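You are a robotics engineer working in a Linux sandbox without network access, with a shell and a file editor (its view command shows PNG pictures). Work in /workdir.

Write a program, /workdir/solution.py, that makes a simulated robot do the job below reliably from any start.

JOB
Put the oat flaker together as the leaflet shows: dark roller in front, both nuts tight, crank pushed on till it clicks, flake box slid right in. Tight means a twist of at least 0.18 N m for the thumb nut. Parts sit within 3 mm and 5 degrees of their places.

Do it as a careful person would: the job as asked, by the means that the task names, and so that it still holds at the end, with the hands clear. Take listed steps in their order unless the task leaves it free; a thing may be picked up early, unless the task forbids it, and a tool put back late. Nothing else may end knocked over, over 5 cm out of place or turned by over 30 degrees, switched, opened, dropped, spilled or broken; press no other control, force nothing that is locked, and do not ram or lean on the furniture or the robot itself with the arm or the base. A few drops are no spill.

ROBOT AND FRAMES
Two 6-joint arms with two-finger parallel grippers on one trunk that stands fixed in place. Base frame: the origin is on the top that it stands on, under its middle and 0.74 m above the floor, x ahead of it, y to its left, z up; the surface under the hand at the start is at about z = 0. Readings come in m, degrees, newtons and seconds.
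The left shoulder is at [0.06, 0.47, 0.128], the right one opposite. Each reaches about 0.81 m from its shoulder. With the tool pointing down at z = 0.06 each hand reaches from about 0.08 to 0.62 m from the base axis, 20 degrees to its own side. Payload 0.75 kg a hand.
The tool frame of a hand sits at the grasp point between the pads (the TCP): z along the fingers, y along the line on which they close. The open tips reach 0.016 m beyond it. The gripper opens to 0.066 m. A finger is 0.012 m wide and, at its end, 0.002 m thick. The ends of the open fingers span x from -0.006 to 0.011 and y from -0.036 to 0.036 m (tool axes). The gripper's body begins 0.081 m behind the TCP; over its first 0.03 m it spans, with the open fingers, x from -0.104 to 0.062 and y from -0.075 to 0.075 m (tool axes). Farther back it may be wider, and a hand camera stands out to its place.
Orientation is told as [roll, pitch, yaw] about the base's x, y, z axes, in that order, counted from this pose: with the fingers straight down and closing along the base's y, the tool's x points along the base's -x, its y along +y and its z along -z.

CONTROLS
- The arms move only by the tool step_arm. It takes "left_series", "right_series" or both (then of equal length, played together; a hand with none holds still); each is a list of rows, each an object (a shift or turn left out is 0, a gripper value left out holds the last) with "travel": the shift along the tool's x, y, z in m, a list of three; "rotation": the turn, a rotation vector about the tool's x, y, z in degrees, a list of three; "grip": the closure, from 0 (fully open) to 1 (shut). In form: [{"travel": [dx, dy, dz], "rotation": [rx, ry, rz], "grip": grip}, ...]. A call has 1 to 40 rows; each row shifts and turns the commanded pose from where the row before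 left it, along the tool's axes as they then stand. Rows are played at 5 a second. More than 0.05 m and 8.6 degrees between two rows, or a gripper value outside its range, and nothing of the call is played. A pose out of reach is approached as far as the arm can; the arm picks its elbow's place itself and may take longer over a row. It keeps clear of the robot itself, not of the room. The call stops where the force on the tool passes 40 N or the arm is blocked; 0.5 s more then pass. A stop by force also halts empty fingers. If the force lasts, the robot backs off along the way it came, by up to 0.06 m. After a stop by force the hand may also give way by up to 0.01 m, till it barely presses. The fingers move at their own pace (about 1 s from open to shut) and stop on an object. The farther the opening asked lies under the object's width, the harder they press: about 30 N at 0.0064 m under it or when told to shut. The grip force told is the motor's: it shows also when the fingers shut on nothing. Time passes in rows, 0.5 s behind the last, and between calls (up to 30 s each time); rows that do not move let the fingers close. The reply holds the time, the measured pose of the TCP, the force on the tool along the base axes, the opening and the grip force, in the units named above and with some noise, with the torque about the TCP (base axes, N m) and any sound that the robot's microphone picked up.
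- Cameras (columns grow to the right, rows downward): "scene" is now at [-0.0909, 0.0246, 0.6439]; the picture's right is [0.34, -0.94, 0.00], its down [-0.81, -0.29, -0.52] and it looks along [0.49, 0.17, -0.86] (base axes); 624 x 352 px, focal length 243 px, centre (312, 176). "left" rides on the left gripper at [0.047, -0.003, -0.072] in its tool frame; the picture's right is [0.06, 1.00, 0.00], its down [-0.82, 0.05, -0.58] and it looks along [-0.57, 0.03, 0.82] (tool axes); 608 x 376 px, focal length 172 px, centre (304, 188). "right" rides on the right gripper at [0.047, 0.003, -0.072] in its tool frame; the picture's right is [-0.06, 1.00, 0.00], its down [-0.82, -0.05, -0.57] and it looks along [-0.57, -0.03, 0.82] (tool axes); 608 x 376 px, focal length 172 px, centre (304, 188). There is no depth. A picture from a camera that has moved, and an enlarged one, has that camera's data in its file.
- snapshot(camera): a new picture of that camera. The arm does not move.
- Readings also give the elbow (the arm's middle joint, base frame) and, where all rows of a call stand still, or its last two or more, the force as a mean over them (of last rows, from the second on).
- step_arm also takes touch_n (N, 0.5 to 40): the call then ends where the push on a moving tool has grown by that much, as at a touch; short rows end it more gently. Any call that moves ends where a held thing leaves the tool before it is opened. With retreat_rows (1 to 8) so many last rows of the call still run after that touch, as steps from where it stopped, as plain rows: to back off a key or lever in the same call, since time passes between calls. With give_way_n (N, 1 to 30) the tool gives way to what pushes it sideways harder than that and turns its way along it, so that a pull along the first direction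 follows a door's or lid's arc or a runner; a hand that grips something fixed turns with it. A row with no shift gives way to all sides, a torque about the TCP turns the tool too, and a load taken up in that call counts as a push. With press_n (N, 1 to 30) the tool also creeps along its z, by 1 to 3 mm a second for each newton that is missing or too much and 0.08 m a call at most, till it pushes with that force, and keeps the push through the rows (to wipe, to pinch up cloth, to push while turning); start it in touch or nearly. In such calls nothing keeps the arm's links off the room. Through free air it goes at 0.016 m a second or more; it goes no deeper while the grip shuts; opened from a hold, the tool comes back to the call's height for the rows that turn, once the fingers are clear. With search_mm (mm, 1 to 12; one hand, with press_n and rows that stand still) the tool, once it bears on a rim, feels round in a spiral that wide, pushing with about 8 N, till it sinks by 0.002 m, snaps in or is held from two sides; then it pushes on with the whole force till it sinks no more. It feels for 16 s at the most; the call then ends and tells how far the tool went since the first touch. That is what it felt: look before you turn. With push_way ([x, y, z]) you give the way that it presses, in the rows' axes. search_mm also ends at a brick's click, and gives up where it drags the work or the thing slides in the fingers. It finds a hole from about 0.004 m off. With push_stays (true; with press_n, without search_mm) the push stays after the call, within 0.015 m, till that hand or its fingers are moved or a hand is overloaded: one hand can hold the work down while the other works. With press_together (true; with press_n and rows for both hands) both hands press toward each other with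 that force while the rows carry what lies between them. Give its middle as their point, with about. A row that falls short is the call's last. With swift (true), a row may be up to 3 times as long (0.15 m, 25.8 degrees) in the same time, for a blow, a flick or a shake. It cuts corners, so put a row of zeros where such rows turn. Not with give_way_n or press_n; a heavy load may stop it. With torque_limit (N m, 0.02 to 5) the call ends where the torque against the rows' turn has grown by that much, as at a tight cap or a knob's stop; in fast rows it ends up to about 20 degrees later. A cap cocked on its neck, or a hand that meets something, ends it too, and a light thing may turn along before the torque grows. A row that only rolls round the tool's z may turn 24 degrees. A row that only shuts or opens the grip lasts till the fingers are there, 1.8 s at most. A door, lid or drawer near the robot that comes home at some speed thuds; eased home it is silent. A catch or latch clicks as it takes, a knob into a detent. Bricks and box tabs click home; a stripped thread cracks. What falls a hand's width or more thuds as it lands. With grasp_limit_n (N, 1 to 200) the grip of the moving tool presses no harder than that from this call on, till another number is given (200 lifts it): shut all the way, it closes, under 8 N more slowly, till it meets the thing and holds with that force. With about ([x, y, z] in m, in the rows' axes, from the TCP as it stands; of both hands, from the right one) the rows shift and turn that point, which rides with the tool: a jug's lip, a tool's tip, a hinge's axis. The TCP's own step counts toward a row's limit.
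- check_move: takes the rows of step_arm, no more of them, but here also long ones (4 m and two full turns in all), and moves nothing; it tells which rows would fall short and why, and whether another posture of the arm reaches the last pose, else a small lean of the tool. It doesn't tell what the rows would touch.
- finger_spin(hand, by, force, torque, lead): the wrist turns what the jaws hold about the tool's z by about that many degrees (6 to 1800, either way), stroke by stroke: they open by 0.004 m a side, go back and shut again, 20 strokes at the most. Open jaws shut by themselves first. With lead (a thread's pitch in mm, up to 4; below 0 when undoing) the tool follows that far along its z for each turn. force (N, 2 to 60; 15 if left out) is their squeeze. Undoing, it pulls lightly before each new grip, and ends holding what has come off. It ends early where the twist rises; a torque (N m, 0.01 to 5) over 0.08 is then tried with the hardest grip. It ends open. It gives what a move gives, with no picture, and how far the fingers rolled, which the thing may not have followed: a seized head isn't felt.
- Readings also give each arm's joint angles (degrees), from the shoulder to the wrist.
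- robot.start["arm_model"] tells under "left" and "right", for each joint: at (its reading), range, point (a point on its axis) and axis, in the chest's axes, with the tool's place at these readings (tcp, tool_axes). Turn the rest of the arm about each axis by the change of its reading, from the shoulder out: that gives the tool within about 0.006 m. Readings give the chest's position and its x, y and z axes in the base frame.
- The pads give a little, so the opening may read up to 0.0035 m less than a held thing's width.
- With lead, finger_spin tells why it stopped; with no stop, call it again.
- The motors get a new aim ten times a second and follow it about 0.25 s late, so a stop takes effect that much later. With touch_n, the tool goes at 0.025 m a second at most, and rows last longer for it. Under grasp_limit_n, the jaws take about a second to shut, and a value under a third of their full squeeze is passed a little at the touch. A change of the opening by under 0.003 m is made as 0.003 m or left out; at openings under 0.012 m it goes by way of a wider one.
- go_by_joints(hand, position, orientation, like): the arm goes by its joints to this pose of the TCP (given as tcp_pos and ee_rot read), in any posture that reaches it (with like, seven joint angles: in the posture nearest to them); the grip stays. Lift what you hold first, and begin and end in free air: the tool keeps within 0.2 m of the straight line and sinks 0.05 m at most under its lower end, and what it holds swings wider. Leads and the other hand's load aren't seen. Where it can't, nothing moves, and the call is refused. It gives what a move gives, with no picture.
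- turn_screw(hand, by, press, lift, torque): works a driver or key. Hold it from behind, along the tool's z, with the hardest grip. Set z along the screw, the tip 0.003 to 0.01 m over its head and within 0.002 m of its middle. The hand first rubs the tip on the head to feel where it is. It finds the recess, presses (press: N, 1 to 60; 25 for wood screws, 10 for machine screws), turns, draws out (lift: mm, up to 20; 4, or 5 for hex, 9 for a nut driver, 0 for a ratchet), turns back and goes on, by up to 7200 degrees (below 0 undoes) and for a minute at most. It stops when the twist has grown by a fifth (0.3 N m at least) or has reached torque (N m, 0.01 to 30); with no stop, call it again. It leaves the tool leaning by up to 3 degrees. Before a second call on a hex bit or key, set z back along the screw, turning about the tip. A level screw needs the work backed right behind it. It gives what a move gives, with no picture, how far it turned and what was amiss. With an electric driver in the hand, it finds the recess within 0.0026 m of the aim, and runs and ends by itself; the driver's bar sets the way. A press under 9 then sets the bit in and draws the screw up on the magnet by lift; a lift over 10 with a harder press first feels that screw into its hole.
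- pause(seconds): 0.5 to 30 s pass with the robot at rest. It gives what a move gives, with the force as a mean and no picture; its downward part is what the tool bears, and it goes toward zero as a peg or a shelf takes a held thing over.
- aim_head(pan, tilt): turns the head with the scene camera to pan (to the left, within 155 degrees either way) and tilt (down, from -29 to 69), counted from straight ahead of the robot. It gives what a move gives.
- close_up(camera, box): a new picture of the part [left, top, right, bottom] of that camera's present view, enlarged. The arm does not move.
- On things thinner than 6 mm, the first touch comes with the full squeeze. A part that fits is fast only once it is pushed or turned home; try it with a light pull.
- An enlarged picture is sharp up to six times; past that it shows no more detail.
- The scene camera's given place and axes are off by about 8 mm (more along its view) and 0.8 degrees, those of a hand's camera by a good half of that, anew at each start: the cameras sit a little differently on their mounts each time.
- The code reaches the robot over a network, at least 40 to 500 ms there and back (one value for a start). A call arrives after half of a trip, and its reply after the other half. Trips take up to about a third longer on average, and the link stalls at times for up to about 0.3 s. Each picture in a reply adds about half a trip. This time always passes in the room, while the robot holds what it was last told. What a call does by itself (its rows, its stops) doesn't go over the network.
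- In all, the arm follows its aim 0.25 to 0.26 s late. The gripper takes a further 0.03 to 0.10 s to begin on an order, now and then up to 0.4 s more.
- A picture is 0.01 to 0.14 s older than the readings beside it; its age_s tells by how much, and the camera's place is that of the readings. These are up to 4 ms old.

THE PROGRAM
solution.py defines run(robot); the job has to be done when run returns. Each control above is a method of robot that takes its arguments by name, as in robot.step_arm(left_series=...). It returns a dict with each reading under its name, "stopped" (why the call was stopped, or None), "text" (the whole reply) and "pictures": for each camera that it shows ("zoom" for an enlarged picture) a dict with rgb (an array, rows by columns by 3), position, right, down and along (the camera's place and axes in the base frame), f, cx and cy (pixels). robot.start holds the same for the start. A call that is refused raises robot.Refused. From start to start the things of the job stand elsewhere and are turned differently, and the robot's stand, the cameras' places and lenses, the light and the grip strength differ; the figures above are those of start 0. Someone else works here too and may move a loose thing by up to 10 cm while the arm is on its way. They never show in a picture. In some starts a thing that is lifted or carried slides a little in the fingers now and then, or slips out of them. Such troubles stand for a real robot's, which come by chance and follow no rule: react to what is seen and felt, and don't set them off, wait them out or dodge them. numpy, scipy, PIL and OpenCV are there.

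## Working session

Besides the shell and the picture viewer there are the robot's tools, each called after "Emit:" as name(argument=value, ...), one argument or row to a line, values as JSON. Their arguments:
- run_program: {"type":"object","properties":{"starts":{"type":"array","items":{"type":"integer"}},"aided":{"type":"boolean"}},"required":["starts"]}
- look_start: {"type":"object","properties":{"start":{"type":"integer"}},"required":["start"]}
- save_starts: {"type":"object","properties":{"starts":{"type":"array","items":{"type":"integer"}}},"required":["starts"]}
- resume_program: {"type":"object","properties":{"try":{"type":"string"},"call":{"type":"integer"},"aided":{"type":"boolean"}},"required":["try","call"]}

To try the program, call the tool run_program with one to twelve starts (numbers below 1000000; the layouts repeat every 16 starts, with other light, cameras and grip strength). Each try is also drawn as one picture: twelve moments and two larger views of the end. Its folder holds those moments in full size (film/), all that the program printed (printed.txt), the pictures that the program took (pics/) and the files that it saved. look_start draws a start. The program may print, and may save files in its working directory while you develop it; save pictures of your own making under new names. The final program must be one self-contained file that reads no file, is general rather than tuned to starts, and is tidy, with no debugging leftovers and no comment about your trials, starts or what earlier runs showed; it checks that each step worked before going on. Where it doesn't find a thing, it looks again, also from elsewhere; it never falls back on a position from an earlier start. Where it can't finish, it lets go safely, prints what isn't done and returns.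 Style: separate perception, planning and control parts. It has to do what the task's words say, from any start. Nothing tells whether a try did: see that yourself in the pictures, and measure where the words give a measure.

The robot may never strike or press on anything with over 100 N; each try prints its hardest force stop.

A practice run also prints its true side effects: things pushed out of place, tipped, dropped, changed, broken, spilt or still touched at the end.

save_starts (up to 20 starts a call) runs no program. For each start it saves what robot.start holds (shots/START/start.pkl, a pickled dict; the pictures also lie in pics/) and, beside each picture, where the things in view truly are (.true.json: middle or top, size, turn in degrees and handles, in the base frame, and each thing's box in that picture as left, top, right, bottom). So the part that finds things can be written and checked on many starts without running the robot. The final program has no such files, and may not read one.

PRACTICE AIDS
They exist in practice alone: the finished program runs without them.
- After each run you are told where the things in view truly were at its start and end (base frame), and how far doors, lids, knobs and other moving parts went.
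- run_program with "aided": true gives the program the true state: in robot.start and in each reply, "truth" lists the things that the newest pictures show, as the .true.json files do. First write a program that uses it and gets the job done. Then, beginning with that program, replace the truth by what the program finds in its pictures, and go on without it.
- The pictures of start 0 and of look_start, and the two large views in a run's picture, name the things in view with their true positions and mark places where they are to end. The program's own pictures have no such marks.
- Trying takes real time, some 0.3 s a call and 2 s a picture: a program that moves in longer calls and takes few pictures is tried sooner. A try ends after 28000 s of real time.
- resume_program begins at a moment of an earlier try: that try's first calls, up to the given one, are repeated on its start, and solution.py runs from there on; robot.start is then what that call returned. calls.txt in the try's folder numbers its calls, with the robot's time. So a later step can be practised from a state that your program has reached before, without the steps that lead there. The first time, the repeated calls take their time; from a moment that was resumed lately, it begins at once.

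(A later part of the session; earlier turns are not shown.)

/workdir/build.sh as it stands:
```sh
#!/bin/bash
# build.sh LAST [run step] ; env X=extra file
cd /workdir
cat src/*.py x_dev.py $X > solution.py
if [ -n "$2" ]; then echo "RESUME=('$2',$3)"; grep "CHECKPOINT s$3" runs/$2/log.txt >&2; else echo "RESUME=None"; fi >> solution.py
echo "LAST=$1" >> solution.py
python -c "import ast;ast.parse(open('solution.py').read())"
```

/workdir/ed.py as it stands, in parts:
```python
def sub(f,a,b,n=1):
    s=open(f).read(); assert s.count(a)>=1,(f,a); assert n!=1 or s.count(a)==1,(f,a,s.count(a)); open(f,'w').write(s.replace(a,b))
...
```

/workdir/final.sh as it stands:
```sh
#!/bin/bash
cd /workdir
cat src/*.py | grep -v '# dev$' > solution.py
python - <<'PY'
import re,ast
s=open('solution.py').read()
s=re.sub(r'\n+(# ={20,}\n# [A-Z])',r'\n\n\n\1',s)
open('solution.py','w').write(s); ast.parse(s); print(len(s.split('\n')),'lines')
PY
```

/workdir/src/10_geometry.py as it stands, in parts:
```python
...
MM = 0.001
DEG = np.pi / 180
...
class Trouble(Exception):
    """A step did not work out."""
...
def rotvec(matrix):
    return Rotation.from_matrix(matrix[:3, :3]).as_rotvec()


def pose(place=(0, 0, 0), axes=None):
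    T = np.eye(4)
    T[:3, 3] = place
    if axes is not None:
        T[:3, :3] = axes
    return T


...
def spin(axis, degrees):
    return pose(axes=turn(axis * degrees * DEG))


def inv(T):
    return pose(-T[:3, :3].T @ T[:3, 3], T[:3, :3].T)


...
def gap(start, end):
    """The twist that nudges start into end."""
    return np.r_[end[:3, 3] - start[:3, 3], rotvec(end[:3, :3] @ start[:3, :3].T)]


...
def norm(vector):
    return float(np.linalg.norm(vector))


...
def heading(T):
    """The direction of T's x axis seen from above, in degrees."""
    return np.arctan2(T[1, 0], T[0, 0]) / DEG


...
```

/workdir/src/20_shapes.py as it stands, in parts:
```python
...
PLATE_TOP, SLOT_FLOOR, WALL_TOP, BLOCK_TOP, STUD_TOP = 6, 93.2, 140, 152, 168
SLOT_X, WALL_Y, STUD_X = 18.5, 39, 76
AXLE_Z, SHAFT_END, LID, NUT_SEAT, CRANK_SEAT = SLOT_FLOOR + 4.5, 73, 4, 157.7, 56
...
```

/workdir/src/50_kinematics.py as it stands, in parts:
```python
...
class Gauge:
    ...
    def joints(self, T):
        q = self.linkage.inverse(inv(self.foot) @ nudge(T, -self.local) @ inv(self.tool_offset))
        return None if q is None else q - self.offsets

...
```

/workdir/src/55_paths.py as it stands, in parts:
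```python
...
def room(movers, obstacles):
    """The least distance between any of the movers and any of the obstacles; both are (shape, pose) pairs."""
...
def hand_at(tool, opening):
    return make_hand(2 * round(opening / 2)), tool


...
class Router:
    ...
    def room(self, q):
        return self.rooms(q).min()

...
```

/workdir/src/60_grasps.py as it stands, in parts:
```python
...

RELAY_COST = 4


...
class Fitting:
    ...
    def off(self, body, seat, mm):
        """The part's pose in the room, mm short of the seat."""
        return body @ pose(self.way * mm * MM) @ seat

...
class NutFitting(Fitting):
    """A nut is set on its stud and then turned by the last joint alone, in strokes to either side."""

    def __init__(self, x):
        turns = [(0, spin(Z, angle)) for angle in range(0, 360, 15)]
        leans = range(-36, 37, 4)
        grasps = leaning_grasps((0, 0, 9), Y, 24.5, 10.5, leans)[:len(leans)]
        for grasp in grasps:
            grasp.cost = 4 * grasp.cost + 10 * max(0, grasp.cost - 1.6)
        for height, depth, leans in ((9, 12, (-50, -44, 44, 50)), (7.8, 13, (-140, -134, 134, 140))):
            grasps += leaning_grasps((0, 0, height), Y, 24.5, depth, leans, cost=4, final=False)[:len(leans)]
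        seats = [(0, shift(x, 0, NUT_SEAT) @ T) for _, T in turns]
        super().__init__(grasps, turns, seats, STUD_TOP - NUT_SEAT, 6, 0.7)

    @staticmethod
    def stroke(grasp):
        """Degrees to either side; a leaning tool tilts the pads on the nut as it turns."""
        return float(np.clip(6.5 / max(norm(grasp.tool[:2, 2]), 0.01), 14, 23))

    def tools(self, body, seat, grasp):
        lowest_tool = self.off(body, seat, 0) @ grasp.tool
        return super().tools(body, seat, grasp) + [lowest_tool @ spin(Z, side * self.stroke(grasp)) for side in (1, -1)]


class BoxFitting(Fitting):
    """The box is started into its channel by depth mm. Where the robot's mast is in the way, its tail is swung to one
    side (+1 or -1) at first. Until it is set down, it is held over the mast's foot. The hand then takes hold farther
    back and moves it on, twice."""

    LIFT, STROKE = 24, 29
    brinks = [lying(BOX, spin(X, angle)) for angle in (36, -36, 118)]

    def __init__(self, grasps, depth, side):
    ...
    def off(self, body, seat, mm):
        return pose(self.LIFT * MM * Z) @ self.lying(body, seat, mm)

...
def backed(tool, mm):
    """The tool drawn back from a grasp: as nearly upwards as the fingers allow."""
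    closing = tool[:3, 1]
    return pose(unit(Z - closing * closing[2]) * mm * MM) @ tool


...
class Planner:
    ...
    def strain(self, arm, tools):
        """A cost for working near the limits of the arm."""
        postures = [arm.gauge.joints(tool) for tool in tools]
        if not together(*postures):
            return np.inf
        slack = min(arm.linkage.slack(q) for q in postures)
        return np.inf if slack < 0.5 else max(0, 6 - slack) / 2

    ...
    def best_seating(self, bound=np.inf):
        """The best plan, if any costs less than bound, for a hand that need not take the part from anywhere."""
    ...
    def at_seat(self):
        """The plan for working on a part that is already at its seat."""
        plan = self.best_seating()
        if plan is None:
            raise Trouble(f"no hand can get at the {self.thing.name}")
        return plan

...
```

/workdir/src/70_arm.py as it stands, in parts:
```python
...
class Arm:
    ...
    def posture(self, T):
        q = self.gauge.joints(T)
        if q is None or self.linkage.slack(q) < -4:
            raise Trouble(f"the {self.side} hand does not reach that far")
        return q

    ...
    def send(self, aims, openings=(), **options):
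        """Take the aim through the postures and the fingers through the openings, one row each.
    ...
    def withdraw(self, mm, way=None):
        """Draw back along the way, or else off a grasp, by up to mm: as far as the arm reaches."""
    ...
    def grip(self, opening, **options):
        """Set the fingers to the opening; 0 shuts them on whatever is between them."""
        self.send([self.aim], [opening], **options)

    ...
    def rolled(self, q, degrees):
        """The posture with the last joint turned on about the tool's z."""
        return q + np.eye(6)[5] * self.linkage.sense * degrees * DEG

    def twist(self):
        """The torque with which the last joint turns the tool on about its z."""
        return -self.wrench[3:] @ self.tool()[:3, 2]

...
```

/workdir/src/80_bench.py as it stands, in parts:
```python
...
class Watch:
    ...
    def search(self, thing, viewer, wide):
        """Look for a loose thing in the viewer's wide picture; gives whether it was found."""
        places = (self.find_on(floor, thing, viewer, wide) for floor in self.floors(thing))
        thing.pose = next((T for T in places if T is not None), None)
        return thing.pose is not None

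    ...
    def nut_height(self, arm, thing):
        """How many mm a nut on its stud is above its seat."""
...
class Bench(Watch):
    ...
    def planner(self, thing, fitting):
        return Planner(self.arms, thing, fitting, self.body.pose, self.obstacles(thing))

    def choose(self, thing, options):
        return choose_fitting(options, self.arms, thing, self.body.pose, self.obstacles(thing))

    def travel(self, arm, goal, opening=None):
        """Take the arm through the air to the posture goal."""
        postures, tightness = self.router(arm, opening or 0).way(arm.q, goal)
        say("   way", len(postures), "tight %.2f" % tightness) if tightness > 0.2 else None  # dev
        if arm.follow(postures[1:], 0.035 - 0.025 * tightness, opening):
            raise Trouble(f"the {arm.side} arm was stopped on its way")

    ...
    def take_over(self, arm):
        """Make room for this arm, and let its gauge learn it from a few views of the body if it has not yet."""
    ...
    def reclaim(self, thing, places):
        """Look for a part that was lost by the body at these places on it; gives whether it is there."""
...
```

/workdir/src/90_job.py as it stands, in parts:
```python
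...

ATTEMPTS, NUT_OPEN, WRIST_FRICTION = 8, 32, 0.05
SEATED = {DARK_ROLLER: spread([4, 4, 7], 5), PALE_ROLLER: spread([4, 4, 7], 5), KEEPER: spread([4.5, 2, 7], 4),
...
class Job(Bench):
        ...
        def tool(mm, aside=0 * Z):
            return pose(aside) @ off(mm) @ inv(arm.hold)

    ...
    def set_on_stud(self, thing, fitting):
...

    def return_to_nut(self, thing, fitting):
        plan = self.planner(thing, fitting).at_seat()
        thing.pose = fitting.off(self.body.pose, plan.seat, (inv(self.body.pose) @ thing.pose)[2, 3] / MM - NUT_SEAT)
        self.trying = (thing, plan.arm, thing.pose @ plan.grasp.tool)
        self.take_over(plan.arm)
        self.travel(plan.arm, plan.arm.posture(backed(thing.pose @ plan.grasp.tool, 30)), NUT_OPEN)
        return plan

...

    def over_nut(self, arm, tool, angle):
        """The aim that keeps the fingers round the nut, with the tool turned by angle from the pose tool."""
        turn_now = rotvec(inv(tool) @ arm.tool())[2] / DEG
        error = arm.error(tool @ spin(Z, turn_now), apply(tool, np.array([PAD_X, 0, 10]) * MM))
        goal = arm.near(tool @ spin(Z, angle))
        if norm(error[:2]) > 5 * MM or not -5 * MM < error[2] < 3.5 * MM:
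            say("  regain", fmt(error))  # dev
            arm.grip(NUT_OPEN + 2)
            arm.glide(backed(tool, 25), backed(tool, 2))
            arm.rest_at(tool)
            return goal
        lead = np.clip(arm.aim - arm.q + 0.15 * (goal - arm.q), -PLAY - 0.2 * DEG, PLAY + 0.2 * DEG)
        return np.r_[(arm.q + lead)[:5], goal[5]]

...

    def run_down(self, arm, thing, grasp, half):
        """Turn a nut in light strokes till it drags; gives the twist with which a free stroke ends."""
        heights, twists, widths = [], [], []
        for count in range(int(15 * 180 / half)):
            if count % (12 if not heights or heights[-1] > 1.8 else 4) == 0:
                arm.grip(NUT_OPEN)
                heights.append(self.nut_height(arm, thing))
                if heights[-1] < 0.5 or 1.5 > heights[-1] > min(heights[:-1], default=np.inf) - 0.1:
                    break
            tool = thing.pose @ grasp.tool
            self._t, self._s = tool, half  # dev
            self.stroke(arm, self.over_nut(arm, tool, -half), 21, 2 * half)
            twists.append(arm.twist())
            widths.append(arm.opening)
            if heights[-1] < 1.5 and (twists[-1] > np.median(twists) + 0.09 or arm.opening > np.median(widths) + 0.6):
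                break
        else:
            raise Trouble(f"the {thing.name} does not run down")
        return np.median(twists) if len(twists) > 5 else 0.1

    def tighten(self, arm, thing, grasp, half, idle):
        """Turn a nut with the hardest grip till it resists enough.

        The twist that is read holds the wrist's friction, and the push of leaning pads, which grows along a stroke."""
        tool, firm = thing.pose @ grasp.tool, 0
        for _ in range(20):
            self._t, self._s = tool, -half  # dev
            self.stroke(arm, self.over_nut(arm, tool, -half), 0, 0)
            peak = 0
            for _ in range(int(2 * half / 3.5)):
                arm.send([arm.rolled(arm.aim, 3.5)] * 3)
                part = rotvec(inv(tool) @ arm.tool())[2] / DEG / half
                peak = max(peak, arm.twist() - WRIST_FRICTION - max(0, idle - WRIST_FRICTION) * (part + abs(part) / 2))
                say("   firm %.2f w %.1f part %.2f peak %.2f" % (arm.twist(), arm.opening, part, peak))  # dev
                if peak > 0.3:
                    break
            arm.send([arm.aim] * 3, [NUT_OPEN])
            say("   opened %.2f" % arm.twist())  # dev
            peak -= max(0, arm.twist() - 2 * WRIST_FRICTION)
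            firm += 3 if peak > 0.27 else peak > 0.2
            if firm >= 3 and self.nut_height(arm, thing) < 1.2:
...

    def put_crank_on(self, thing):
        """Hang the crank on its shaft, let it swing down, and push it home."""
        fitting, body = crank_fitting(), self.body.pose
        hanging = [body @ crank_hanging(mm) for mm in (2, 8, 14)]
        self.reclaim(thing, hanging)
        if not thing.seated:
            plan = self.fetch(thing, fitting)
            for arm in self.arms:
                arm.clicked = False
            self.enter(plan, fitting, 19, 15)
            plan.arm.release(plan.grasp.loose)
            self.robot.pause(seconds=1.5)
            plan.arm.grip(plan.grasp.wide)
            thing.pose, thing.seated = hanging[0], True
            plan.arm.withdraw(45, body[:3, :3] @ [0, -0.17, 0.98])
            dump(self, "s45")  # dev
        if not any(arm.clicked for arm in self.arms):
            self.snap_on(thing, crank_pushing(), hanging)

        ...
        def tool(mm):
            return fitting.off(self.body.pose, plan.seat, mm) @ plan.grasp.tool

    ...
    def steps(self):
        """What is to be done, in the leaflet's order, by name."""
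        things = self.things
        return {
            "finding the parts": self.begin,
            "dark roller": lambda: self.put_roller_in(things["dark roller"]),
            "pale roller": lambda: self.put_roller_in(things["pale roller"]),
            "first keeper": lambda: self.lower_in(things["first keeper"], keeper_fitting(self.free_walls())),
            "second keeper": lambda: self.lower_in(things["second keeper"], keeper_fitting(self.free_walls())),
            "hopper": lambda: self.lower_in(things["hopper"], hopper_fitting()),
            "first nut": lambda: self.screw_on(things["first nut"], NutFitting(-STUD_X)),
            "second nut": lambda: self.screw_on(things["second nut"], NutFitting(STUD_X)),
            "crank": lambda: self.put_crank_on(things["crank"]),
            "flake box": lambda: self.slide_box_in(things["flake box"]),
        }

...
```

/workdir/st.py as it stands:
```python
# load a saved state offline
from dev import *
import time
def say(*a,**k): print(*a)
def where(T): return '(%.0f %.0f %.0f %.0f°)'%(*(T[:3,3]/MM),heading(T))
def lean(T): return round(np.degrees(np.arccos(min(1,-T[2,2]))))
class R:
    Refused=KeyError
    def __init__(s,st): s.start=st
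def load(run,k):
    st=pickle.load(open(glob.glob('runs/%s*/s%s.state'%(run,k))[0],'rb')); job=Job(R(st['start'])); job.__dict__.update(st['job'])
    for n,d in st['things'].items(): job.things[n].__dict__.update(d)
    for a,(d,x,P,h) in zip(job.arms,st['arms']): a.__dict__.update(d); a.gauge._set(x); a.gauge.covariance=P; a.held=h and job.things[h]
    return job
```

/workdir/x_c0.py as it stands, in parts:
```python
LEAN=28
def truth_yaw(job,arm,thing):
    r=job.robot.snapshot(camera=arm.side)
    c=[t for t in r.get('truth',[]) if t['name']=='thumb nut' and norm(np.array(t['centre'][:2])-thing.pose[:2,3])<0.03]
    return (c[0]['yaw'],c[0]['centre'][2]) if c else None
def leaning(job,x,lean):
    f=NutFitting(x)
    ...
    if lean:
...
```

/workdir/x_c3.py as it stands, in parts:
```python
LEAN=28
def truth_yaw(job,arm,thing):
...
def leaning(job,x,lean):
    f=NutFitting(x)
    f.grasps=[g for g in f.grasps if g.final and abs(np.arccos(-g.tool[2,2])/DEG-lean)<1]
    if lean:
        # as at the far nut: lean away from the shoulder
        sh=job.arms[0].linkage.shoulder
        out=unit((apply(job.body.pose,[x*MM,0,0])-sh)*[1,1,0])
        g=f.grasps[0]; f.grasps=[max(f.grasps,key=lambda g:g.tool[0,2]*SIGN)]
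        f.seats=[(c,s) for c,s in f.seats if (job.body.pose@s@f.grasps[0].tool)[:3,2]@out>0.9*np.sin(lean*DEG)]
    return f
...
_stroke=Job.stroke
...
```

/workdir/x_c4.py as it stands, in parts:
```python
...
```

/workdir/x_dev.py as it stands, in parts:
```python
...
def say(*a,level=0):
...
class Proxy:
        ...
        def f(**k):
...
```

```bash
cd /workdir; cat > o_nut2.py <<'EOF'
import sys
exec(open('/workdir/st.py').read().split("if __name__")[0])
for run,y in (('053_start70',None),('053_start65',None),('050_start61',None),('053_start68',None),('053_start70',0.0)):
    j=load(run,6)
    if y is not None:
        d=pose([0,y-j.body.pose[1,3],0])
        for t in j.things.values():
            if t.seated: t.pose=d@t.pose
    t=j.things['second nut']; f=NutFitting(STUD_X); P=j.planner(t,f)
    print(run,np.round(j.body.pose[:3,3]/MM))
    for half in (14,18,20,23):
        NutFitting.stroke=staticmethod(lambda g:float(np.clip(6.5 / max(norm(g.tool[:2, 2]), 0.01), half, 23)))
        p=P.best_seating()
        if not p: print(half,None); continue
        tools=f.tools(j.body.pose,p.seat,p.grasp)
        print('  ',half,p.arm.side,'%.1f'%p.cost,'lean %.0f'%np.degrees(np.arcsin(p.grasp.tool[0,2])),'yaw %.0f'%heading(p.seat),'strain %.1f'%P.strain(p.arm,tools),'room',[round(room([hand_at(T,p.grasp.loose)],P.obstacles)/MM,1) for T in tools],'shut',[round(room([hand_at(T,25)],P.obstacles)/MM,1) for T in tools[-2:]])
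EOF
python o_nut2.py; grep -n -A28 "^def make_hand" src/20_shapes.py; grep -n "NUT_SEAT\|PAD_X\|FINGER_TIP\|LID\b" src/20_shapes.py | head
```

```text
053_start70 [373.  44.   0.]
   14 left 16.7 lean -28 yaw 75 strain 1.8 room [np.float64(7.9), np.float64(8.5), np.float64(12.6), np.float64(2.3), np.float64(2.4)] shut [np.float64(2.7), np.float64(2.7)]
   18 left 17.9 lean -28 yaw 75 strain 1.8 room [np.float64(7.9), np.float64(8.5), np.float64(12.6), np.float64(1.7), np.float64(2.1)] shut [np.float64(2.3), np.float64(2.3)]
   20 left 18.6 lean -28 yaw 75 strain 1.8 room [np.float64(7.9), np.float64(8.5), np.float64(12.6), np.float64(1.4), np.float64(2.0)] shut [np.float64(2.1), np.float64(2.0)]
   23 left 19.5 lean -28 yaw 75 strain 1.8 room [np.float64(7.9), np.float64(8.5), np.float64(12.6), np.float64(1.0), np.float64(1.4)] shut [np.float64(1.8), np.float64(1.4)]
053_start65 [377. 104.   0.]
   14 left 7.2 lean 8 yaw 0 strain 2.3 room [np.float64(11.0), np.float64(12.4), np.float64(18.3), np.float64(3.5), np.float64(3.5)] shut [np.float64(4.3), np.float64(4.3)]
   18 left 7.2 lean 8 yaw 0 strain 2.3 room [np.float64(11.0), np.float64(12.4), np.float64(18.3), np.float64(3.5), np.float64(3.5)] shut [np.float64(4.3), np.float64(4.3)]
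   20 left 7.2 lean 8 yaw 0 strain 2.3 room [np.float64(11.0), np.float64(12.4), np.float64(18.3), np.float64(3.5), np.float64(3.5)] shut [np.float64(4.3), np.float64(4.3)]
   23 left 7.2 lean 8 yaw 0 strain 2.3 room [np.float64(11.0), np.float64(12.4), np.float64(18.3), np.float64(3.5), np.float64(3.5)] shut [np.float64(4.3), np.float64(4.3)]
050_start61 [372.  48.   0.]
   14 left 16.7 lean -28 yaw 75 strain 1.8 room [np.float64(7.9), np.float64(8.5), np.float64(12.6), np.float64(2.3), np.float64(2.4)] shut [np.float64(2.7), np.float64(2.7)]
   18 left 18.0 lean -28 yaw 75 strain 1.8 room [np.float64(7.9), np.float64(8.5), np.float64(12.6), np.float64(1.7), np.float64(2.1)] shut [np.float64(2.3), np.float64(2.3)]
   20 left 18.6 lean -28 yaw 75 strain 1.8 room [np.float64(7.9), np.float64(8.5), np.float64(12.6), np.float64(1.4), np.float64(2.0)] shut [np.float64(2.1), np.float64(2.0)]
   23 left 19.5 lean -28 yaw 75 strain 1.8 room [np.float64(7.9), np.float64(8.5), np.float64(12.6), np.float64(1.0), np.float64(1.4)] shut [np.float64(1.8), np.float64(1.4)]
053_start68 [327.  12.   0.]
   14 left 12.3 lean -24 yaw 75 strain 1.5 room [np.float64(7.4), np.float64(7.8), np.float64(12.7), np.float64(2.4), np.float64(2.6)] shut [np.float64(2.9), np.float64(2.8)]
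   18 left 12.9 lean -24 yaw 75 strain 1.5 room [np.float64(7.4), np.float64(7.8), np.float64(12.7), np.float64(2.2), np.float64(2.3)] shut [np.float64(2.7), np.float64(2.3)]
   20 left 13.4 lean -24 yaw 75 strain 1.5 room [np.float64(7.4), np.float64(7.8), np.float64(12.7), np.float64(1.9), np.float64(2.1)] shut [np.float64(2.5), np.float64(2.1)]
   23 left 14.2 lean -24 yaw 75 strain 1.5 room [np.float64(7.4), np.float64(7.8), np.float64(12.7), np.float64(1.6), np.float64(2.0)] shut [np.float64(2.2), np.float64(2.1)]
053_start70 [373.   0.   0.]
   14 left 26.9 lean -28 yaw 90 strain 2.7 room [np.float64(1.8), np.float64(3.2), np.float64(10.1), np.float64(-1.1), np.float64(-1.7)] shut [np.float64(2.5), np.float64(2.0)]
18 None
   20 left 29.8 lean 32 yaw -90 strain 1.6 room [np.float64(1.6), np.float64(3.0), np.float64(10.1), np.float64(-1.5), np.float64(-1.8)] shut [np.float64(1.3), np.float64(-0.6)]
   23 left 31.9 lean -36 yaw 90 strain 0.0 room [np.float64(1.5), np.float64(2.8), np.float64(8.2), np.float64(-1.8), np.float64(-1.4)] shut [np.float64(-0.3), np.float64(1.0)]
237:def make_hand(opening, whole=True):
238-    """The fingers in the tool's frame; whole adds the rail, the cameras and the motor."""
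239-    pieces = []
240-    for side in (1, -1):
241-        pieces += [finger(opening, side, -48),
242-                   block((-23, 25), side * (opening / 2 + np.array([6, 31])), (-81, -45), "black")]
243-    if whole:
244-        spans = (((-24, 24), (-75, 75), (-111, -81)), ((24, 62), (-13, 13), (-100, -64)),
245-                 ((-113, -56), (-24, 24), (-140, -94)), ((-60, 32), (-35, 35), (-180, -111)))
246-        pieces += [block(x, y, z, "black") for x, y, z in spans]
247-    return Shape(pieces, spacing=5.0)
248-
249-
250-BODY, KEEPER, HOPPER, NUT, CRANK, BOX = make_body(), make_keeper(), make_hopper(), make_nut(), make_crank(), make_box()
251-DARK_ROLLER, PALE_ROLLER = make_roller("black", True), make_roller("white", False)
252-REST, LEAFLET, STAND, KEEP_OUT = make_rest(), make_leaflet(), make_stand(), make_stand(9)
253-HOUSING = np.array([corner for corner in make_hand(FULL_OPENING).corners if corner[2] < -0.05])
132:AXLE_Z, SHAFT_END, LID, NUT_SEAT, CRANK_SEAT = SLOT_FLOOR + 4.5, 73, 4, 157.7, 56
173:    pieces = [block((-90, 90), (-47, 47), (0, LID), "green"), prism(mouth, 2, (30, 56), "green"),
174:              prism(oblong((-14, 14), (-14, 14)), 2, (LID, 30), "green", mouth)]
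175:    holes = [edge for x in (-STUD_X, STUD_X) for edge in rim(2, (x, 0), 3.45, LID, 1, "green")]
219:FINGER_TIP, PAD_X, FULL_OPENING = 15.5, 3.5, 66
225:    ends = [oblong(v[:2], side * (opening / 2 + v[2:])) for v in (tip + slope * (FINGER_TIP - back), tip)]
226:    return prism(ends[0], 2, (back, FINGER_TIP), "black", ends[1])
```

```bash
cd /workdir; cp -r src tmp/src_bak9; cat ed.py; python - <<'EOF'
exec(open('/workdir/ed.py').read())
sub(G,'''    """A nut is set on its stud and then turned by the last joint alone, in strokes to either side."""

    def __init__(self, x):''','''    """A nut is set on its stud and then turned by the last joint alone, in strokes of so many degrees to either side."""

    def __init__(self, x, stroke):''')
sub(G,'''        super().__init__(grasps, turns, seats, STUD_TOP - NUT_SEAT, 6, 0.7)

    @staticmethod
    def stroke(grasp):
        """Degrees to either side; a leaning tool tilts the pads on the nut as it turns."""
        return float(np.clip(6.5 / max(norm(grasp.tool[:2, 2]), 0.01), 14, 23))

    def tools(self, body, seat, grasp):
        lowest_tool = self.off(body, seat, 0) @ grasp.tool
        return super().tools(body, seat, grasp) + [lowest_tool @ spin(Z, side * self.stroke(grasp)) for side in (1, -1)]
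''','''        super().__init__(grasps, turns, seats, STUD_TOP - NUT_SEAT, 6, 0.7)
        self.stroke = stroke

    def tools(self, body, seat, grasp):
        lowest_tool = self.off(body, seat, 0) @ grasp.tool
        return super().tools(body, seat, grasp) + [lowest_tool @ spin(Z, side * self.stroke) for side in (1, -1)]


def nut_fittings(x):
    """Ways to put a nut on, each with its cost. The pads bite best just past a flat, which a long stroke never misses."""
    return [(0, NutFitting(x, 21)), (10, NutFitting(x, 14))]


def idle_twist(grasp, roll):
    """The twist that is read where the hardest grip turns a loose nut, roll degrees past the middle of a stroke.

    Besides the wrist's friction, the pads of a leaning hand slide along the nut, and tilt on it."""
    lean = norm(grasp.tool[:2, 2])
    return WRIST_FRICTION + lean * (0.21 + 0.27 * np.tanh(roll * lean / 3))
''')
sub(G,'RELAY_COST = 4\n','RELAY_COST, WRIST_FRICTION = 4, 0.04\n')
sub(J,'ATTEMPTS, NUT_OPEN, WRIST_FRICTION = 8, 32, 0.05','ATTEMPTS, NUT_OPEN = 8, 32')
s=open(J).read()
a=s.index('    def return_to_nut('); b=s.index('    def over_nut(')
s=s[:a]+'''    def come_to_nut(self, thing, fitting, present):
        """The plan for turning a nut: the present one, if any, unless another lets the hand stand more upright."""
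        plan = self.planner(thing, fitting).at_seat()
        if present:
            if present.grasp.cost < plan.grasp.cost + 2.5:
                return present
            present.arm.withdraw(45)
        thing.pose = fitting.off(self.body.pose, plan.seat, (inv(self.body.pose) @ thing.pose)[2, 3] / MM - NUT_SEAT)
        self.trying = (thing, plan.arm, thing.pose @ plan.grasp.tool)
        self.take_over(plan.arm)
        self.travel(plan.arm, plan.arm.posture(backed(thing.pose @ plan.grasp.tool, 30)), NUT_OPEN)
        say("PLAN", thing.name, plan.arm.side, "%.1f" % plan.cost, "direct lean %.0f again" % (np.arccos(-plan.grasp.tool[2, 2]) / DEG))  # dev
        return plan

    def screw_on(self, thing, x):
        fitting, _ = self.choose(thing, nut_fittings(x))
        places = [fitting.off(self.body.pose, fitting.seats[0][1], mm) for mm in (fitting.release, 0)]
        if self.reclaim(thing, places):
            thing.seated = norm(gap(places[0], thing.pose)[:2]) < 2.5 * MM
        plan = self.come_to_nut(thing, fitting, None if thing.seated else self.set_on_stud(thing, fitting))
        self.run_down(plan.arm, thing, plan.grasp, fitting.stroke)
        self.tighten(plan.arm, thing, plan.grasp, fitting.stroke)
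        plan.arm.withdraw(45)

'''+s[b:]
a=s.index('    def run_down('); b=s.index('    def put_crank_on(')
s=s[:a]+'''    def run_down(self, arm, thing, grasp, half):
        """Turn a nut in light strokes till it is nearly down, or drags."""
        heights, twists = [], []
        for count in range(int(15 * 180 / half)):
            if count % (12 if not heights or heights[-1] > 1.8 else 4) == 0:
                arm.grip(NUT_OPEN)
                heights.append(self.nut_height(arm, thing))
                if heights[-1] < 0.5 or 1.5 > heights[-1] > min(heights[:-1], default=np.inf) - 0.1:
                    return
            tool = thing.pose @ grasp.tool
            self._t, self._s = tool, half  # dev
            self.stroke(arm, self.over_nut(arm, tool, -half), 21, 2 * half)
            twists.append(arm.twist())
            if heights[-1] < 1.5 and twists[-1] > np.median(twists) + 0.09:
                return
        raise Trouble(f"the {thing.name} does not run down")

    def tighten(self, arm, thing, grasp, half):
        """Turn a nut with the hardest grip till it is down and has resisted, in stroke after stroke, as no loose nut does."""
        tool, proof = thing.pose @ grasp.tool, 0
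        for _ in range(30):
            self._t, self._s = tool, -half  # dev
            self.stroke(arm, self.over_nut(arm, tool, -half), 0, 0)
            peak = 0
            for _ in range(int(2 * half / 3.5)):
                arm.send([arm.rolled(arm.aim, 3.5)] * 3)
                roll = rotvec(inv(tool) @ arm.tool())[2] / DEG
                peak = max(peak, arm.twist() - idle_twist(grasp, roll))
                say("   firm %.2f w %.1f roll %.1f peak %.2f F %.1f" % (arm.twist(), arm.opening, roll, peak, float(arm.text.split(arm.side + "_finger_force:")[1].split()[0])))  # dev
                if peak > 0.3:
                    break
            arm.send([arm.aim] * 3, [NUT_OPEN])
            say("   opened %.2f" % arm.twist())  # dev
            peak -= max(0, arm.twist() - 2.5 * WRIST_FRICTION)
            proof = max(0, proof + peak - 0.13)
            if proof > 0.2 and self.nut_height(arm, thing) < 1.2:
                return
        raise Trouble(f"the {thing.name} does not get tight")

'''+s[b:]
s=s.replace('NutFitting(-STUD_X))','-STUD_X)').replace('NutFitting(STUD_X))','STUD_X)')
open(J,'w').write(s)
EOF
sed -i 's/f=NutFitting(x)/f=NutFitting(x,21)/' x_c0.py
cat x_c0.py > x_c3.py; cat >> x_c3.py <<'EOF'
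def extra(job):
    thing=job.things['first nut']
    f=leaning(job,-STUD_X,LEAN); plan=job.come_to_nut(thing,f,None); arm=plan.arm
    say('LEANING',arm.side,truth_yaw(job,arm,thing),np.round((thing.pose@plan.grasp.tool)[:3,:3],2).tolist())
    def stroke(self,arm,*a):
        say('TRUE',truth_yaw(job,arm,thing)); _stroke(self,arm,*a)
    Job.stroke=stroke
    job.run_down(arm,thing,plan.grasp,f.stroke)
    for k in range(3):
        job.tighten(arm,thing,plan.grasp,f.stroke)
        say('TIGHT',truth_yaw(job,arm,thing))
    arm.withdraw(45)
EOF
cat > tq3.py <<'EOF'
import sys,re,numpy as np
L=open(sys.argv[1]+'/log.txt').read().split('\n')
s=[];w=[];lean=0
for l in L:
    m=re.search(r'lean (\d+)',l)
    if m: lean=np.sin(np.radians(float(m[1])))
    m=re.search(r'firm (\S+) w (\S+) roll (\S+) peak (\S+) F (\S+)',l)
    if m: s.append(100*(float(m[1])-.04-lean*(.21+.27*np.tanh(float(m[3])*lean/3)))); w.append(10*(float(m[2])-23.5)); pk=m[4]; F=m[5]; continue
    m=re.search(r'opened (\S+)',l)
    if m: print('      X',' '.join('%3.0f'%a for a in s),'| w',' '.join('%2.0f'%a for a in w),'| pk',pk,'op',m[1],'F',F); s=[];w=[]; continue
    if not re.search('sight|move',l): print(l[:130])
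EOF
X=x_c3.py ./build.sh 5 058_start70 22
```

```text
def sub(f,a,b,n=1):
    s=open(f).read(); assert s.count(a)>=1,(f,a); assert n!=1 or s.count(a)==1,(f,a,s.count(a)); open(f,'w').write(s.replace(a,b))
def span(f,a,b,new):
    s=open(f).read(); i=s.index(a); j=s.index(b,i) if b else len(s); open(f,'w').write(s[:i]+new+s[j:])
G='src/60_grasps.py'; J='src/90_job.py'; B='src/80_bench.py'; S='src/35_search.py'; A='src/70_arm.py'; P='src/55_paths.py'; V='src/30_vision.py'; H='src/20_shapes.py'; K='src/50_kinematics.py'324 519 CHECKPOINT s22 call 324
```

Emit:
resume_program(
  try="058_start70",
  call=324,
  aided=true,
)

```text
start 70: the program ran to its end; ended at 520 s after 1 calls; force stops 0; side effects: none; picture: runs/061_start70/film.png
truly, at the start (base frame, m): dark drive roller middle [0.381, 0.199, 0.026], turned -152.0 degrees; pale roller middle [0.444, 0.243, 0.026], turned -152.0 degrees; bearing keeper middle [0.196, 0.161, 0.024], turned 101.0 degrees; bearing keeper middle [0.558, 0.122, 0.024], turned 33.0 degrees; hopper middle [0.553, -0.073, 0.028], turned 130.0 degrees; flake box middle [0.305, 0.494, 0.022], turned 180.0 degrees; thumb nut middle [0.318, -0.208, 0.007], turned -104.0 degrees; thumb nut middle [0.27, -0.201, 0.007], turned -110.0 degrees; crank middle [0.147, -0.007, 0.01], turned 8.0 degrees; roller rest middle [0.409, 0.224, 0.006], turned -62.0 degrees; leaflet middle [0.61, 0.422, 0.133], turned -88.0 degrees
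truly, at the end (base frame, m): dark drive roller middle [0.352, 0.04, 0.098], turned 180.0 degrees; pale roller middle [0.388, 0.05, 0.098], turned 1.0 degrees; bearing keeper middle [0.371, 0.011, 0.128], turned 90.0 degrees; hopper middle [0.371, 0.05, 0.18], turned -90.0 degrees; flake box middle [0.305, 0.494, 0.022], turned 180.0 degrees; thumb nut middle [0.318, -0.208, 0.007], turned -104.0 degrees; thumb nut middle [0.294, 0.05, 0.165], turned 63.0 degrees; crank middle [0.147, -0.007, 0.01], turned 8.0 degrees; roller rest middle [0.409, 0.224, 0.006], turned -62.0 degrees
lution.py", line 1428, in at_seat
    raise Trouble(f"no hand can get at the {self.thing.name}")
<run_path>.Trouble: no hand can get at the first nut
```

```bash
cd /workdir; python tq3.py runs/061_start70 | tail -70
```

```text
325 519 Traceback (most recent call last):
  File "solution.py", line 2597, in run
    if 'extra' in globals(): extra(job)
                             ~~~~~^^^^^
  File "solution.py", line 2620, in extra
    f=leaning(job,-STUD_X,LEAN); plan=job.come_to_nut(thing,f,None); arm=plan.arm
                                      ~~~~~~~~~~~~~~~^^^^^^^^^^^^^^
  File "solution.py", line 2264, in come_to_nut
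    plan = self.planner(thing, fitting).at_seat()
  File "solution.py", line 1428, in at_seat
    raise Trouble(f"no hand can get at the {self.thing.name}")
<run_path>.Trouble: no hand can get at the first nut
```

```bash
cd /workdir; python - <<'EOF'
for f in ('x_c0.py','x_c3.py'):
    s=open(f).read()
    a=s.index('    if lean:\n'); b=s.index('    return f\n')
    open(f,'w').write(s[:a]+s[b:])
exec(open('/workdir/st.py').read())
exec(open('/workdir/x_c0.py').read())
j=load('058_start70',22)
for lean_ in (20,28,36):
    p=j.planner(j.things['first nut'],leaning(j,-STUD_X,lean_)).at_seat()
    print(p.arm.side,p.cost,np.round((j.body.pose@p.seat@p.grasp.tool)[:3,2],2),np.round(p.arm.gauge.joints(j.body.pose@p.seat@p.grasp.tool)/DEG))
EOF
X=x_c3.py ./build.sh 5 058_start70 22
```

```text
left 9.795346390795277 [ 0.33 -0.09 -0.94] [  68.   16.   81.  -18.   73. -124.]
left 17.08796750638563 [ 0.41  0.23 -0.88] [ 72.  29.  63. -28.  95. -78.]
left 26.620582102907644 [ 0.57  0.15 -0.81] [ 76.  23.  75. -37.  85. -85.]324 519 CHECKPOINT s22 call 324
```

Emit:
resume_program(
  try="058_start70",
  call=324,
  aided=true,
)

```text
start 70: the program ran to its end; ended at 724 s after 160 calls; force stops 0; side effects: none; picture: runs/062_start70/film.png
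truly, at the start (base frame, m): dark drive roller middle [0.381, 0.199, 0.026], turned -152.0 degrees; pale roller middle [0.444, 0.243, 0.026], turned -152.0 degrees; bearing keeper middle [0.196, 0.161, 0.024], turned 101.0 degrees; bearing keeper middle [0.558, 0.122, 0.024], turned 33.0 degrees; hopper middle [0.553, -0.073, 0.028], turned 130.0 degrees; flake box middle [0.305, 0.494, 0.022], turned 180.0 degrees; thumb nut middle [0.318, -0.208, 0.007], turned -104.0 degrees; thumb nut middle [0.27, -0.201, 0.007], turned -110.0 degrees; crank middle [0.147, -0.007, 0.01], turned 8.0 degrees; roller rest middle [0.409, 0.224, 0.006], turned -62.0 degrees; leaflet middle [0.61, 0.422, 0.133], turned -88.0 degrees
truly, at the end (base frame, m): dark drive roller middle [0.352, 0.04, 0.098], turned 180.0 degrees; bearing keeper middle [0.371, 0.011, 0.128], turned 90.0 degrees; hopper middle [0.371, 0.049, 0.18], turned -90.0 degrees; flake box middle [0.305, 0.494, 0.022], turned 180.0 degrees; thumb nut middle [0.318, -0.208, 0.007], turned -104.0 degrees; thumb nut middle [0.294, 0.05, 0.164], turned 25.0 degrees; crank middle [0.147, -0.007, 0.01], turned 8.0 degrees; roller rest middle [0.409, 0.224, 0.006], turned -62.0 degrees
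```

```bash
cd /workdir; python tq3.py runs/062_start70 | tail -70
```

```text
326 523 PLAN first nut left 17.1 direct lean 28 again
327 523 LEANING left (63.0, 0.165) [[0.76, 0.5, 0.41], [0.44, -0.87, 0.23], [0.47, 0.0, -0.88]]
330 524   nut [ -0.5  -0.2   0.4 | 0.16 -0.51  0.02] 0.97 160 h 1.28
330 524   regain [ -1.2   1.3 -29.5 | 0.25  0.01  0.12]
334 529 TRUE (63.0, 0.165)
335 532    stroke 0.24 w 25.7 [ -1.4   1.7  -1.5 | 0.04  0.24  0.48]
336 532 TRUE (22.0, 0.165)
337 536    stroke 0.15 w 25.2 [ -0.0   1.9  -1.5 |-0.18 -0.09  0.76]
338 536 TRUE (-23.0, 0.165)
339 540    stroke 0.11 w 25.2 [  0.3   1.7  -0.1 |-0.18 -0.10  0.55]
340 540 TRUE (-59.0, 0.165)
341 544    stroke 0.17 w 25.2 [ -0.0   1.6  -0.0 |-0.30  0.09  0.60]
344 545   nut [ -0.7   0.2  -0.4 |-0.20 -0.63 -0.02] 0.93 163 h 0.86
345 545 TRUE (-95.0, 0.165)
346 549    stroke 0.17 w 25.0 [ -0.3   2.2   0.9 |-0.27 -0.13  0.41]
347 549 TRUE (-131.0, 0.165)
348 553    stroke 0.11 w 25.0 [ -0.4   2.3   0.9 |-0.37 -0.04  0.47]
349 553 TRUE (-167.0, 0.165)
350 557    stroke 0.16 w 24.8 [ -0.4   2.2   1.4 |-0.37 -0.04  0.36]
351 557 TRUE (157.0, 0.165)
352 560    stroke 0.16 w 24.8 [ -0.6   2.0   2.1 |-0.27 -0.13  0.30]
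355 561   nut [ -0.8   0.3  -0.3 |-0.23 -0.82 -0.03] 0.96 160 h 0.58
356 561 TRUE (120.0, 0.164)
357 565    stroke 0.14 w 24.8 [ -0.5   2.2   3.0 |-0.42 -0.23  0.61]
358 565 TRUE (85.0, 0.164)
359 569    stroke 0.23 w 24.8 [ -0.9   2.2   2.8 |-0.59 -0.25  0.83]
360 569 TRUE (49.0, 0.164)
361 573    stroke 0.10 w 25.2 [ -2.6   1.7   2.2 |-0.21  0.19  0.04]
362 573 TRUE (42.0, 0.164)
363 577    stroke 0.11 w 25.3 [ -1.6   2.1   2.6 |-0.19 -0.01  0.04]
366 579   nut [ -0.8   0.3  -0.2 |-0.30 -0.77  0.02] 0.97 160 h 0.42
367 579 TRUE (39.0, 0.164)
368 583    stroke -0.04 w 25.5 [ -1.0  -0.1   2.7 | 0.00  0.04 -0.42]
      X -14  -9  10  21  29  24  23  22  19  11   7  -3 | w 15 10  6  6  6  6 10 13 17 18 20 18 | pk 0.29 op 0.01 F 32.5
382 598 TRUE (35.0, 0.164)
383 602    stroke -0.04 w 25.7 [ -0.4   0.3   3.2 |-0.02  0.04 -0.14]
      X   7  -2 -11   1  16  24  25  21  19  13   6   2 | w 18 15 10  5  5  5  8 12 13 17 18 20 | pk 0.24 op 0.02 F 33.0
398 618   nut [ -0.8   0.3   0.1 |-0.29 -0.75 -0.01] 0.97 160 h 0.51
399 618 TIGHT (33.0, 0.164)
400 618 TRUE (33.0, 0.164)
401 622    stroke -0.11 w 25.7 [ -0.7   0.4   2.6 | 0.17  0.13 -0.64]
      X   7   2  -2 -13   9  20  29  21  20  13   9   8 | w 20 17 12  8  5  5  6 10 13 17 18 22 | pk 0.29 op -0.00 F 33.4
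415 639 TRUE (31.0, 0.164)
416 642    stroke -0.02 w 25.8 [ -0.8   0.2   2.4 | 0.01 -0.08 -0.28]
      X   5   8  -2 -12  -1  13  18  21  17  15  10   8 | w 22 18 13  8  5  3  5  6 12 13 17 17 | pk 0.20 op 0.03 F 33.0
431 658   nut [ -0.8   0.4  -0.0 |-0.37 -0.73 -0.01] 0.98 160 h 0.50
432 658 TIGHT (29.0, 0.164)
433 658 TRUE (29.0, 0.164)
434 662    stroke -0.05 w 25.8 [  0.3   1.6   2.4 | 0.30 -0.18 -0.34]
      X   9 -12  -7   0  -4   3  11  17  12  10   6 -23 | w 22 18 13  8  5  3  3  5  6  8 10  3 | pk 0.17 op -0.03 F 32.7
447 678   regain [ -5.5  -2.7  -5.8 | 0.01  0.95  0.26]
451 684 TRUE (28.0, 0.164)
452 687    stroke -0.10 w 25.8 [  0.6   0.5  -0.5 | 0.53 -0.03 -0.40]
      X  16  11   5  -2 -15   8  15  26  25  26  13  11 | w 22 18 17 12  6  5  5  6 10 13 18 22 | pk 0.26 op 0.05 F 33.0
466 703 TRUE (26.0, 0.164)
467 706    stroke 0.01 w 25.7 [  0.6   0.9   0.2 | 0.21 -0.12 -0.33]
      X  19   7   7 -12  -7  -3   8  16  16  19  10  11 | w 22 20 17 13 10  6  5  5  6 10 13 17 | pk 0.19 op 0.02 F 33.0
482 722   nut [ -0.7   0.4  -0.1 |-0.33 -0.59  0.02] 0.94 166 h 0.41
483 722 TIGHT (25.0, 0.164)
```

```bash
cd /workdir; sed -e 's/^LEAN=28/LEAN=36/' -e 's/    job.run_down(arm,thing,plan.grasp,f.stroke)/    job.nut_height(arm,thing)/' -e 's/range(3):/range(1):/' x_c3.py > x_c4.py; X=x_c4.py ./build.sh 5 058_start70 22
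```

```text
324 519 CHECKPOINT s22 call 324
```

Emit:
resume_program(
  try="058_start70",
  call=324,
  aided=true,
)

```text
start 70: the program ran to its end; ended at 776 s after 200 calls; force stops 0; side effects: none; picture: runs/063_start70/film.png
truly, at the start (base frame, m): dark drive roller middle [0.381, 0.199, 0.026], turned -152.0 degrees; pale roller middle [0.444, 0.243, 0.026], turned -152.0 degrees; bearing keeper middle [0.196, 0.161, 0.024], turned 101.0 degrees; bearing keeper middle [0.558, 0.122, 0.024], turned 33.0 degrees; hopper middle [0.553, -0.073, 0.028], turned 130.0 degrees; flake box middle [0.305, 0.494, 0.022], turned 180.0 degrees; thumb nut middle [0.318, -0.208, 0.007], turned -104.0 degrees; thumb nut middle [0.27, -0.201, 0.007], turned -110.0 degrees; crank middle [0.147, -0.007, 0.01], turned 8.0 degrees; roller rest middle [0.409, 0.224, 0.006], turned -62.0 degrees; leaflet middle [0.61, 0.422, 0.133], turned -88.0 degrees
truly, at the end (base frame, m): dark drive roller middle [0.352, 0.04, 0.098], turned 180.0 degrees; bearing keeper middle [0.371, 0.011, 0.128], turned 90.0 degrees; hopper middle [0.371, 0.05, 0.18], turned -90.0 degrees; flake box middle [0.305, 0.494, 0.022], turned 180.0 degrees; thumb nut middle [0.318, -0.208, 0.007], turned -104.0 degrees; thumb nut middle [0.294, 0.05, 0.164], turned 37.0 degrees; crank middle [0.147, -0.007, 0.01], turned 8.0 degrees; roller rest middle [0.409, 0.224, 0.006], turned -62.0 degrees
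```

```bash
cd /workdir; python tq3.py runs/063_start70 | grep -v "  stroke" | tail -50;  sed -i 's/^LEAN=36/LEAN=24/' x_c4.py; X=x_c4.py ./build.sh 5 058_start70 22
```

```text
326 523 PLAN first nut left 26.6 direct lean 36 again
327 523 LEANING left (63.0, 0.165) [[0.78, 0.26, 0.57], [0.21, -0.97, 0.15], [0.59, 0.0, -0.81]]
329 523   nut [ -0.6  -0.2   0.6 | 0.20 -0.49  0.01] 0.96 160 h 1.46
329 523   regain [ -0.5   0.6 -27.0 |-0.08  0.09 -0.04]
333 528 TRUE (63.0, 0.165)
      X   4   3  -3  -1   3   6  -1   2  -3  -5  -3  -6 | w 13 12  8  6  5  5  5  5  6 10 12 13 | pk 0.06 op -0.03 F 32.7
348 546 TRUE (35.0, 0.165)
      X  -2   0   0  -3   2   3  -4  -1  -0  -3  -5  -7 | w 13 10  8  6  5  5  5  5  6  8 12 13 | pk 0.03 op -0.01 F 32.9
363 566 TRUE (-1.0, 0.165)
      X  -5  -2   5   2   7  -2  -6  -3  -4  -5  -9  -8 | w 12 10  8  6  5  5  5  5  6  8 10 10 | pk 0.07 op 0.03 F 32.7
378 585 TRUE (-37.0, 0.165)
      X   1   8   6   6   7  -5  -3  -4  -7  -8  -7  -8 | w 12 10  6  6  5  3  5  5  5  6 10 10 | pk 0.09 op -0.01 F 33.1
393 605 TRUE (-73.0, 0.165)
      X  -1   2   5   6   4  -1  -6  -6  -7  -1  -3  -9 | w 10  8  6  6  5  3  5  5  6  6  8 10 | pk 0.06 op 0.01 F 32.6
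408 624 TRUE (-109.0, 0.165)
      X   2   6   5   2   1  -8 -11  -9  -8  -8  -8 -12 | w 12  8  6  5  5  3  3  5  5  6  8  8 | pk 0.07 op -0.01 F 32.4
423 644 TRUE (-146.0, 0.165)
      X   3   4   8   6   5  -1  -8 -16  -5  -4  -4  -8 | w 10  6  5  5  3  3  3  3  5  5  6  6 | pk 0.08 op -0.01 F 32.8
437 664   regain [ -0.2  -0.5  -5.2 | 0.61  0.10  0.45]
441 669 TRUE (178.0, 0.165)
      X  -1   4  -1  -4   1   0  -5  -4  -0  -5  -4 -12 | w 13 12  8  6  5  3  5  5  6 10 12 13 | pk 0.04 op 0.02 F 32.8
456 688 TRUE (143.0, 0.164)
      X  -4  -4  -3   8   1  -2  -6  -3  -7  -2  -8  -4 | w 13 10  8  6  5  5  5  5  6  8 10 12 | pk 0.08 op -0.01 F 33.2
471 707 TRUE (107.0, 0.164)
      X  -3   2   4   0   1   1  -2  -8  -4 -11 -10 -14 | w 12 10  6  5  5  3  3  5  5  6  8  8 | pk 0.04 op 0.01 F 33.2
486 726 TRUE (70.0, 0.164)
      X  -1  -2   2   3   4  -2  -2   3   7   8   9   5 | w 12 10  6  6  5  3  5  5  6 10 12 13 | pk 0.09 op 0.01 F 33.6
501 746 TRUE (41.0, 0.164)
      X  25  19  16  12   8   4  -9 -14 -14  -5   9  11 | w 17 17 17 17 15 13 12 10  6  6  6 10 | pk 0.24 op 0.01 F 33.4
516 766 TRUE (38.0, 0.164)
      X  29  30 | w 13 13 | pk 0.30 op -0.04 F 32.9
522 774   nut [ -0.7  -0.1  -1.3 |-0.02 -0.54 -0.00] 0.95 160 h 0.15
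523 774 TIGHT (37.0, 0.164)
324 519 CHECKPOINT s22 call 324
```

Emit:
resume_program(
  try="058_start70",
  call=324,
  aided=true,
)

```text
start 70: the program ran to its end; ended at 758 s after 186 calls; force stops 0; side effects: none; picture: runs/064_start70/film.png
truly, at the start (base frame, m): dark drive roller middle [0.381, 0.199, 0.026], turned -152.0 degrees; pale roller middle [0.444, 0.243, 0.026], turned -152.0 degrees; bearing keeper middle [0.196, 0.161, 0.024], turned 101.0 degrees; bearing keeper middle [0.558, 0.122, 0.024], turned 33.0 degrees; hopper middle [0.553, -0.073, 0.028], turned 130.0 degrees; flake box middle [0.305, 0.494, 0.022], turned 180.0 degrees; thumb nut middle [0.318, -0.208, 0.007], turned -104.0 degrees; thumb nut middle [0.27, -0.201, 0.007], turned -110.0 degrees; crank middle [0.147, -0.007, 0.01], turned 8.0 degrees; roller rest middle [0.409, 0.224, 0.006], turned -62.0 degrees; leaflet middle [0.61, 0.422, 0.133], turned -88.0 degrees
truly, at the end (base frame, m): dark drive roller middle [0.352, 0.04, 0.098], turned 180.0 degrees; bearing keeper middle [0.371, 0.011, 0.128], turned 90.0 degrees; hopper middle [0.371, 0.05, 0.18], turned -90.0 degrees; flake box middle [0.305, 0.494, 0.022], turned 180.0 degrees; thumb nut middle [0.318, -0.208, 0.007], turned -104.0 degrees; thumb nut middle [0.294, 0.05, 0.164], turned 34.0 degrees; crank middle [0.147, -0.007, 0.01], turned 8.0 degrees; roller rest middle [0.409, 0.224, 0.006], turned -62.0 degrees
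```

```bash
cd /workdir; python tq3.py runs/064_start70 | grep -v "  stroke" | tail -50
```

```text
326 523 PLAN first nut left 12.2 direct lean 24 again
327 523 LEANING left (63.0, 0.165) [[0.79, 0.5, 0.35], [0.46, -0.87, 0.2], [0.41, 0.0, -0.91]]
329 523   nut [ -0.5  -0.2   0.6 | 0.23 -0.57  0.04] 0.97 160 h 1.51
329 523   regain [ -1.6   1.0 -29.8 | 0.32  0.16  0.16]
333 528 TRUE (63.0, 0.165)
      X   2  -1   4   3   3   1  -1  -1  -1  -5  -5  -5 | w 18 17 17 13 13 12 13 13 15 17 18 18 | pk 0.04 op -0.00 F 32.9
348 547 TRUE (20.0, 0.165)
      X  -1  -2  -5   2   0   1   2   2  -0  -5  -3  -1 | w 13 10  6  6  5  5  5  5  6  8 10 10 | pk 0.02 op 0.04 F 32.5
363 566 TRUE (-25.0, 0.165)
      X   0  -1  -4   3  -1  -6   0  -3  -4  -5  -4  -4 | w 10  6  6  5  5  3  5  5  6  6  8 10 | pk 0.03 op 0.01 F 32.9
378 586 TRUE (-60.0, 0.165)
      X  -3  -2  -1  -2  -0  -2  -1  -5  -3  -6  -4  -4 | w 10  6  6  5  5  5  5  5  5  6  8 10 | pk 0.00 op 0.01 F 32.7
393 605 TRUE (-96.0, 0.165)
      X  -3  -3   1   5   2  -1  -6  -4  -2  -5  -5  -4 | w  8  6  5  5  3  5  5  5  5  5  6  8 | pk 0.05 op 0.01 F 33.3
408 625 TRUE (-133.0, 0.165)
      X   2  -0   3  -0   0  -2  -1  -1  -6  -6  -6  -9 | w  8  6  5  5  5  3  3  5  5  5  6  8 | pk 0.03 op -0.02 F 32.9
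423 646 TRUE (-169.0, 0.165)
      X   1  -0   2  -2  -1  -3  -2  -3  -2  -4  -8 -10 | w  8  6  6  5  5  5  5  5  5  6  6 10 | pk 0.03 op -0.04 F 33.0
438 666 TRUE (155.0, 0.165)
      X   1   2   4  -0  -4   2  -5  -7  -4 -10  -8  -2 | w  6  6  5  5  5  5  5  5  5  5  6  6 | pk 0.04 op 0.01 F 32.6
453 685 TRUE (119.0, 0.164)
      X   1   2   4  -1   1  -4  -8  -2  -4  -5  -6  -7 | w  6  5  5  5  5  5  5  5  5  5  6  6 | pk 0.04 op 0.02 F 32.9
468 704 TRUE (83.0, 0.164)
      X   0   1   3   4  -1  -1  -3  -5  -0  -2  -0   4 | w  8  6  5  5  5  3  5  5  5  6  6 10 | pk 0.04 op 0.04 F 33.0
483 723 TRUE (48.0, 0.164)
      X   6  14  18  28  28  28  25  16  15  12   5   1 | w 10  8  6  6  6  6 10 13 17 17 18 18 | pk 0.28 op 0.00 F 33.0
498 743 TRUE (35.0, 0.164)
      X   4  -2 -10   5  19  31 | w 18 13 10  5  5  5 | pk 0.32 op 0.02 F 33.3
508 756   nut [ -0.5  -0.4  -1.3 | 0.33 -0.49 -0.03] 0.99 160 h 0.19
509 756 TIGHT (34.0, 0.164)
```

```bash
cd /workdir; ./final.sh; python lint.py
```

```text
2499 lines
unused top run
undefined set()
long [1158, 1178, 2296]
```

```bash
cd /workdir; python - <<'EOF'
exec(open('/workdir/ed.py').read())
sub(G,'''"""A nut is set on its stud and then turned by the last joint alone, in strokes of so many degrees to either side."""''','''"""A nut is set on its stud and then turned by the last joint alone, by stroke degrees to either side."""''')
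sub(G,'''"""Ways to put a nut on, each with its cost. The pads bite best just past a flat, which a long stroke never misses."""''','''"""Ways to put a nut on, each with its cost. The pads bite best just past a flat; a long stroke meets one."""''')
sub(J,'''"""Turn a nut with the hardest grip till it is down and has resisted, in stroke after stroke, as no loose nut does."""''','''"""Turn a nut with the hardest grip till it is down and its strokes have met more than a loose nut's twist."""''')
EOF
./final.sh; python lint.py; ./build.sh 9
```

```text
2499 lines
unused top run
undefined set()
long []
```

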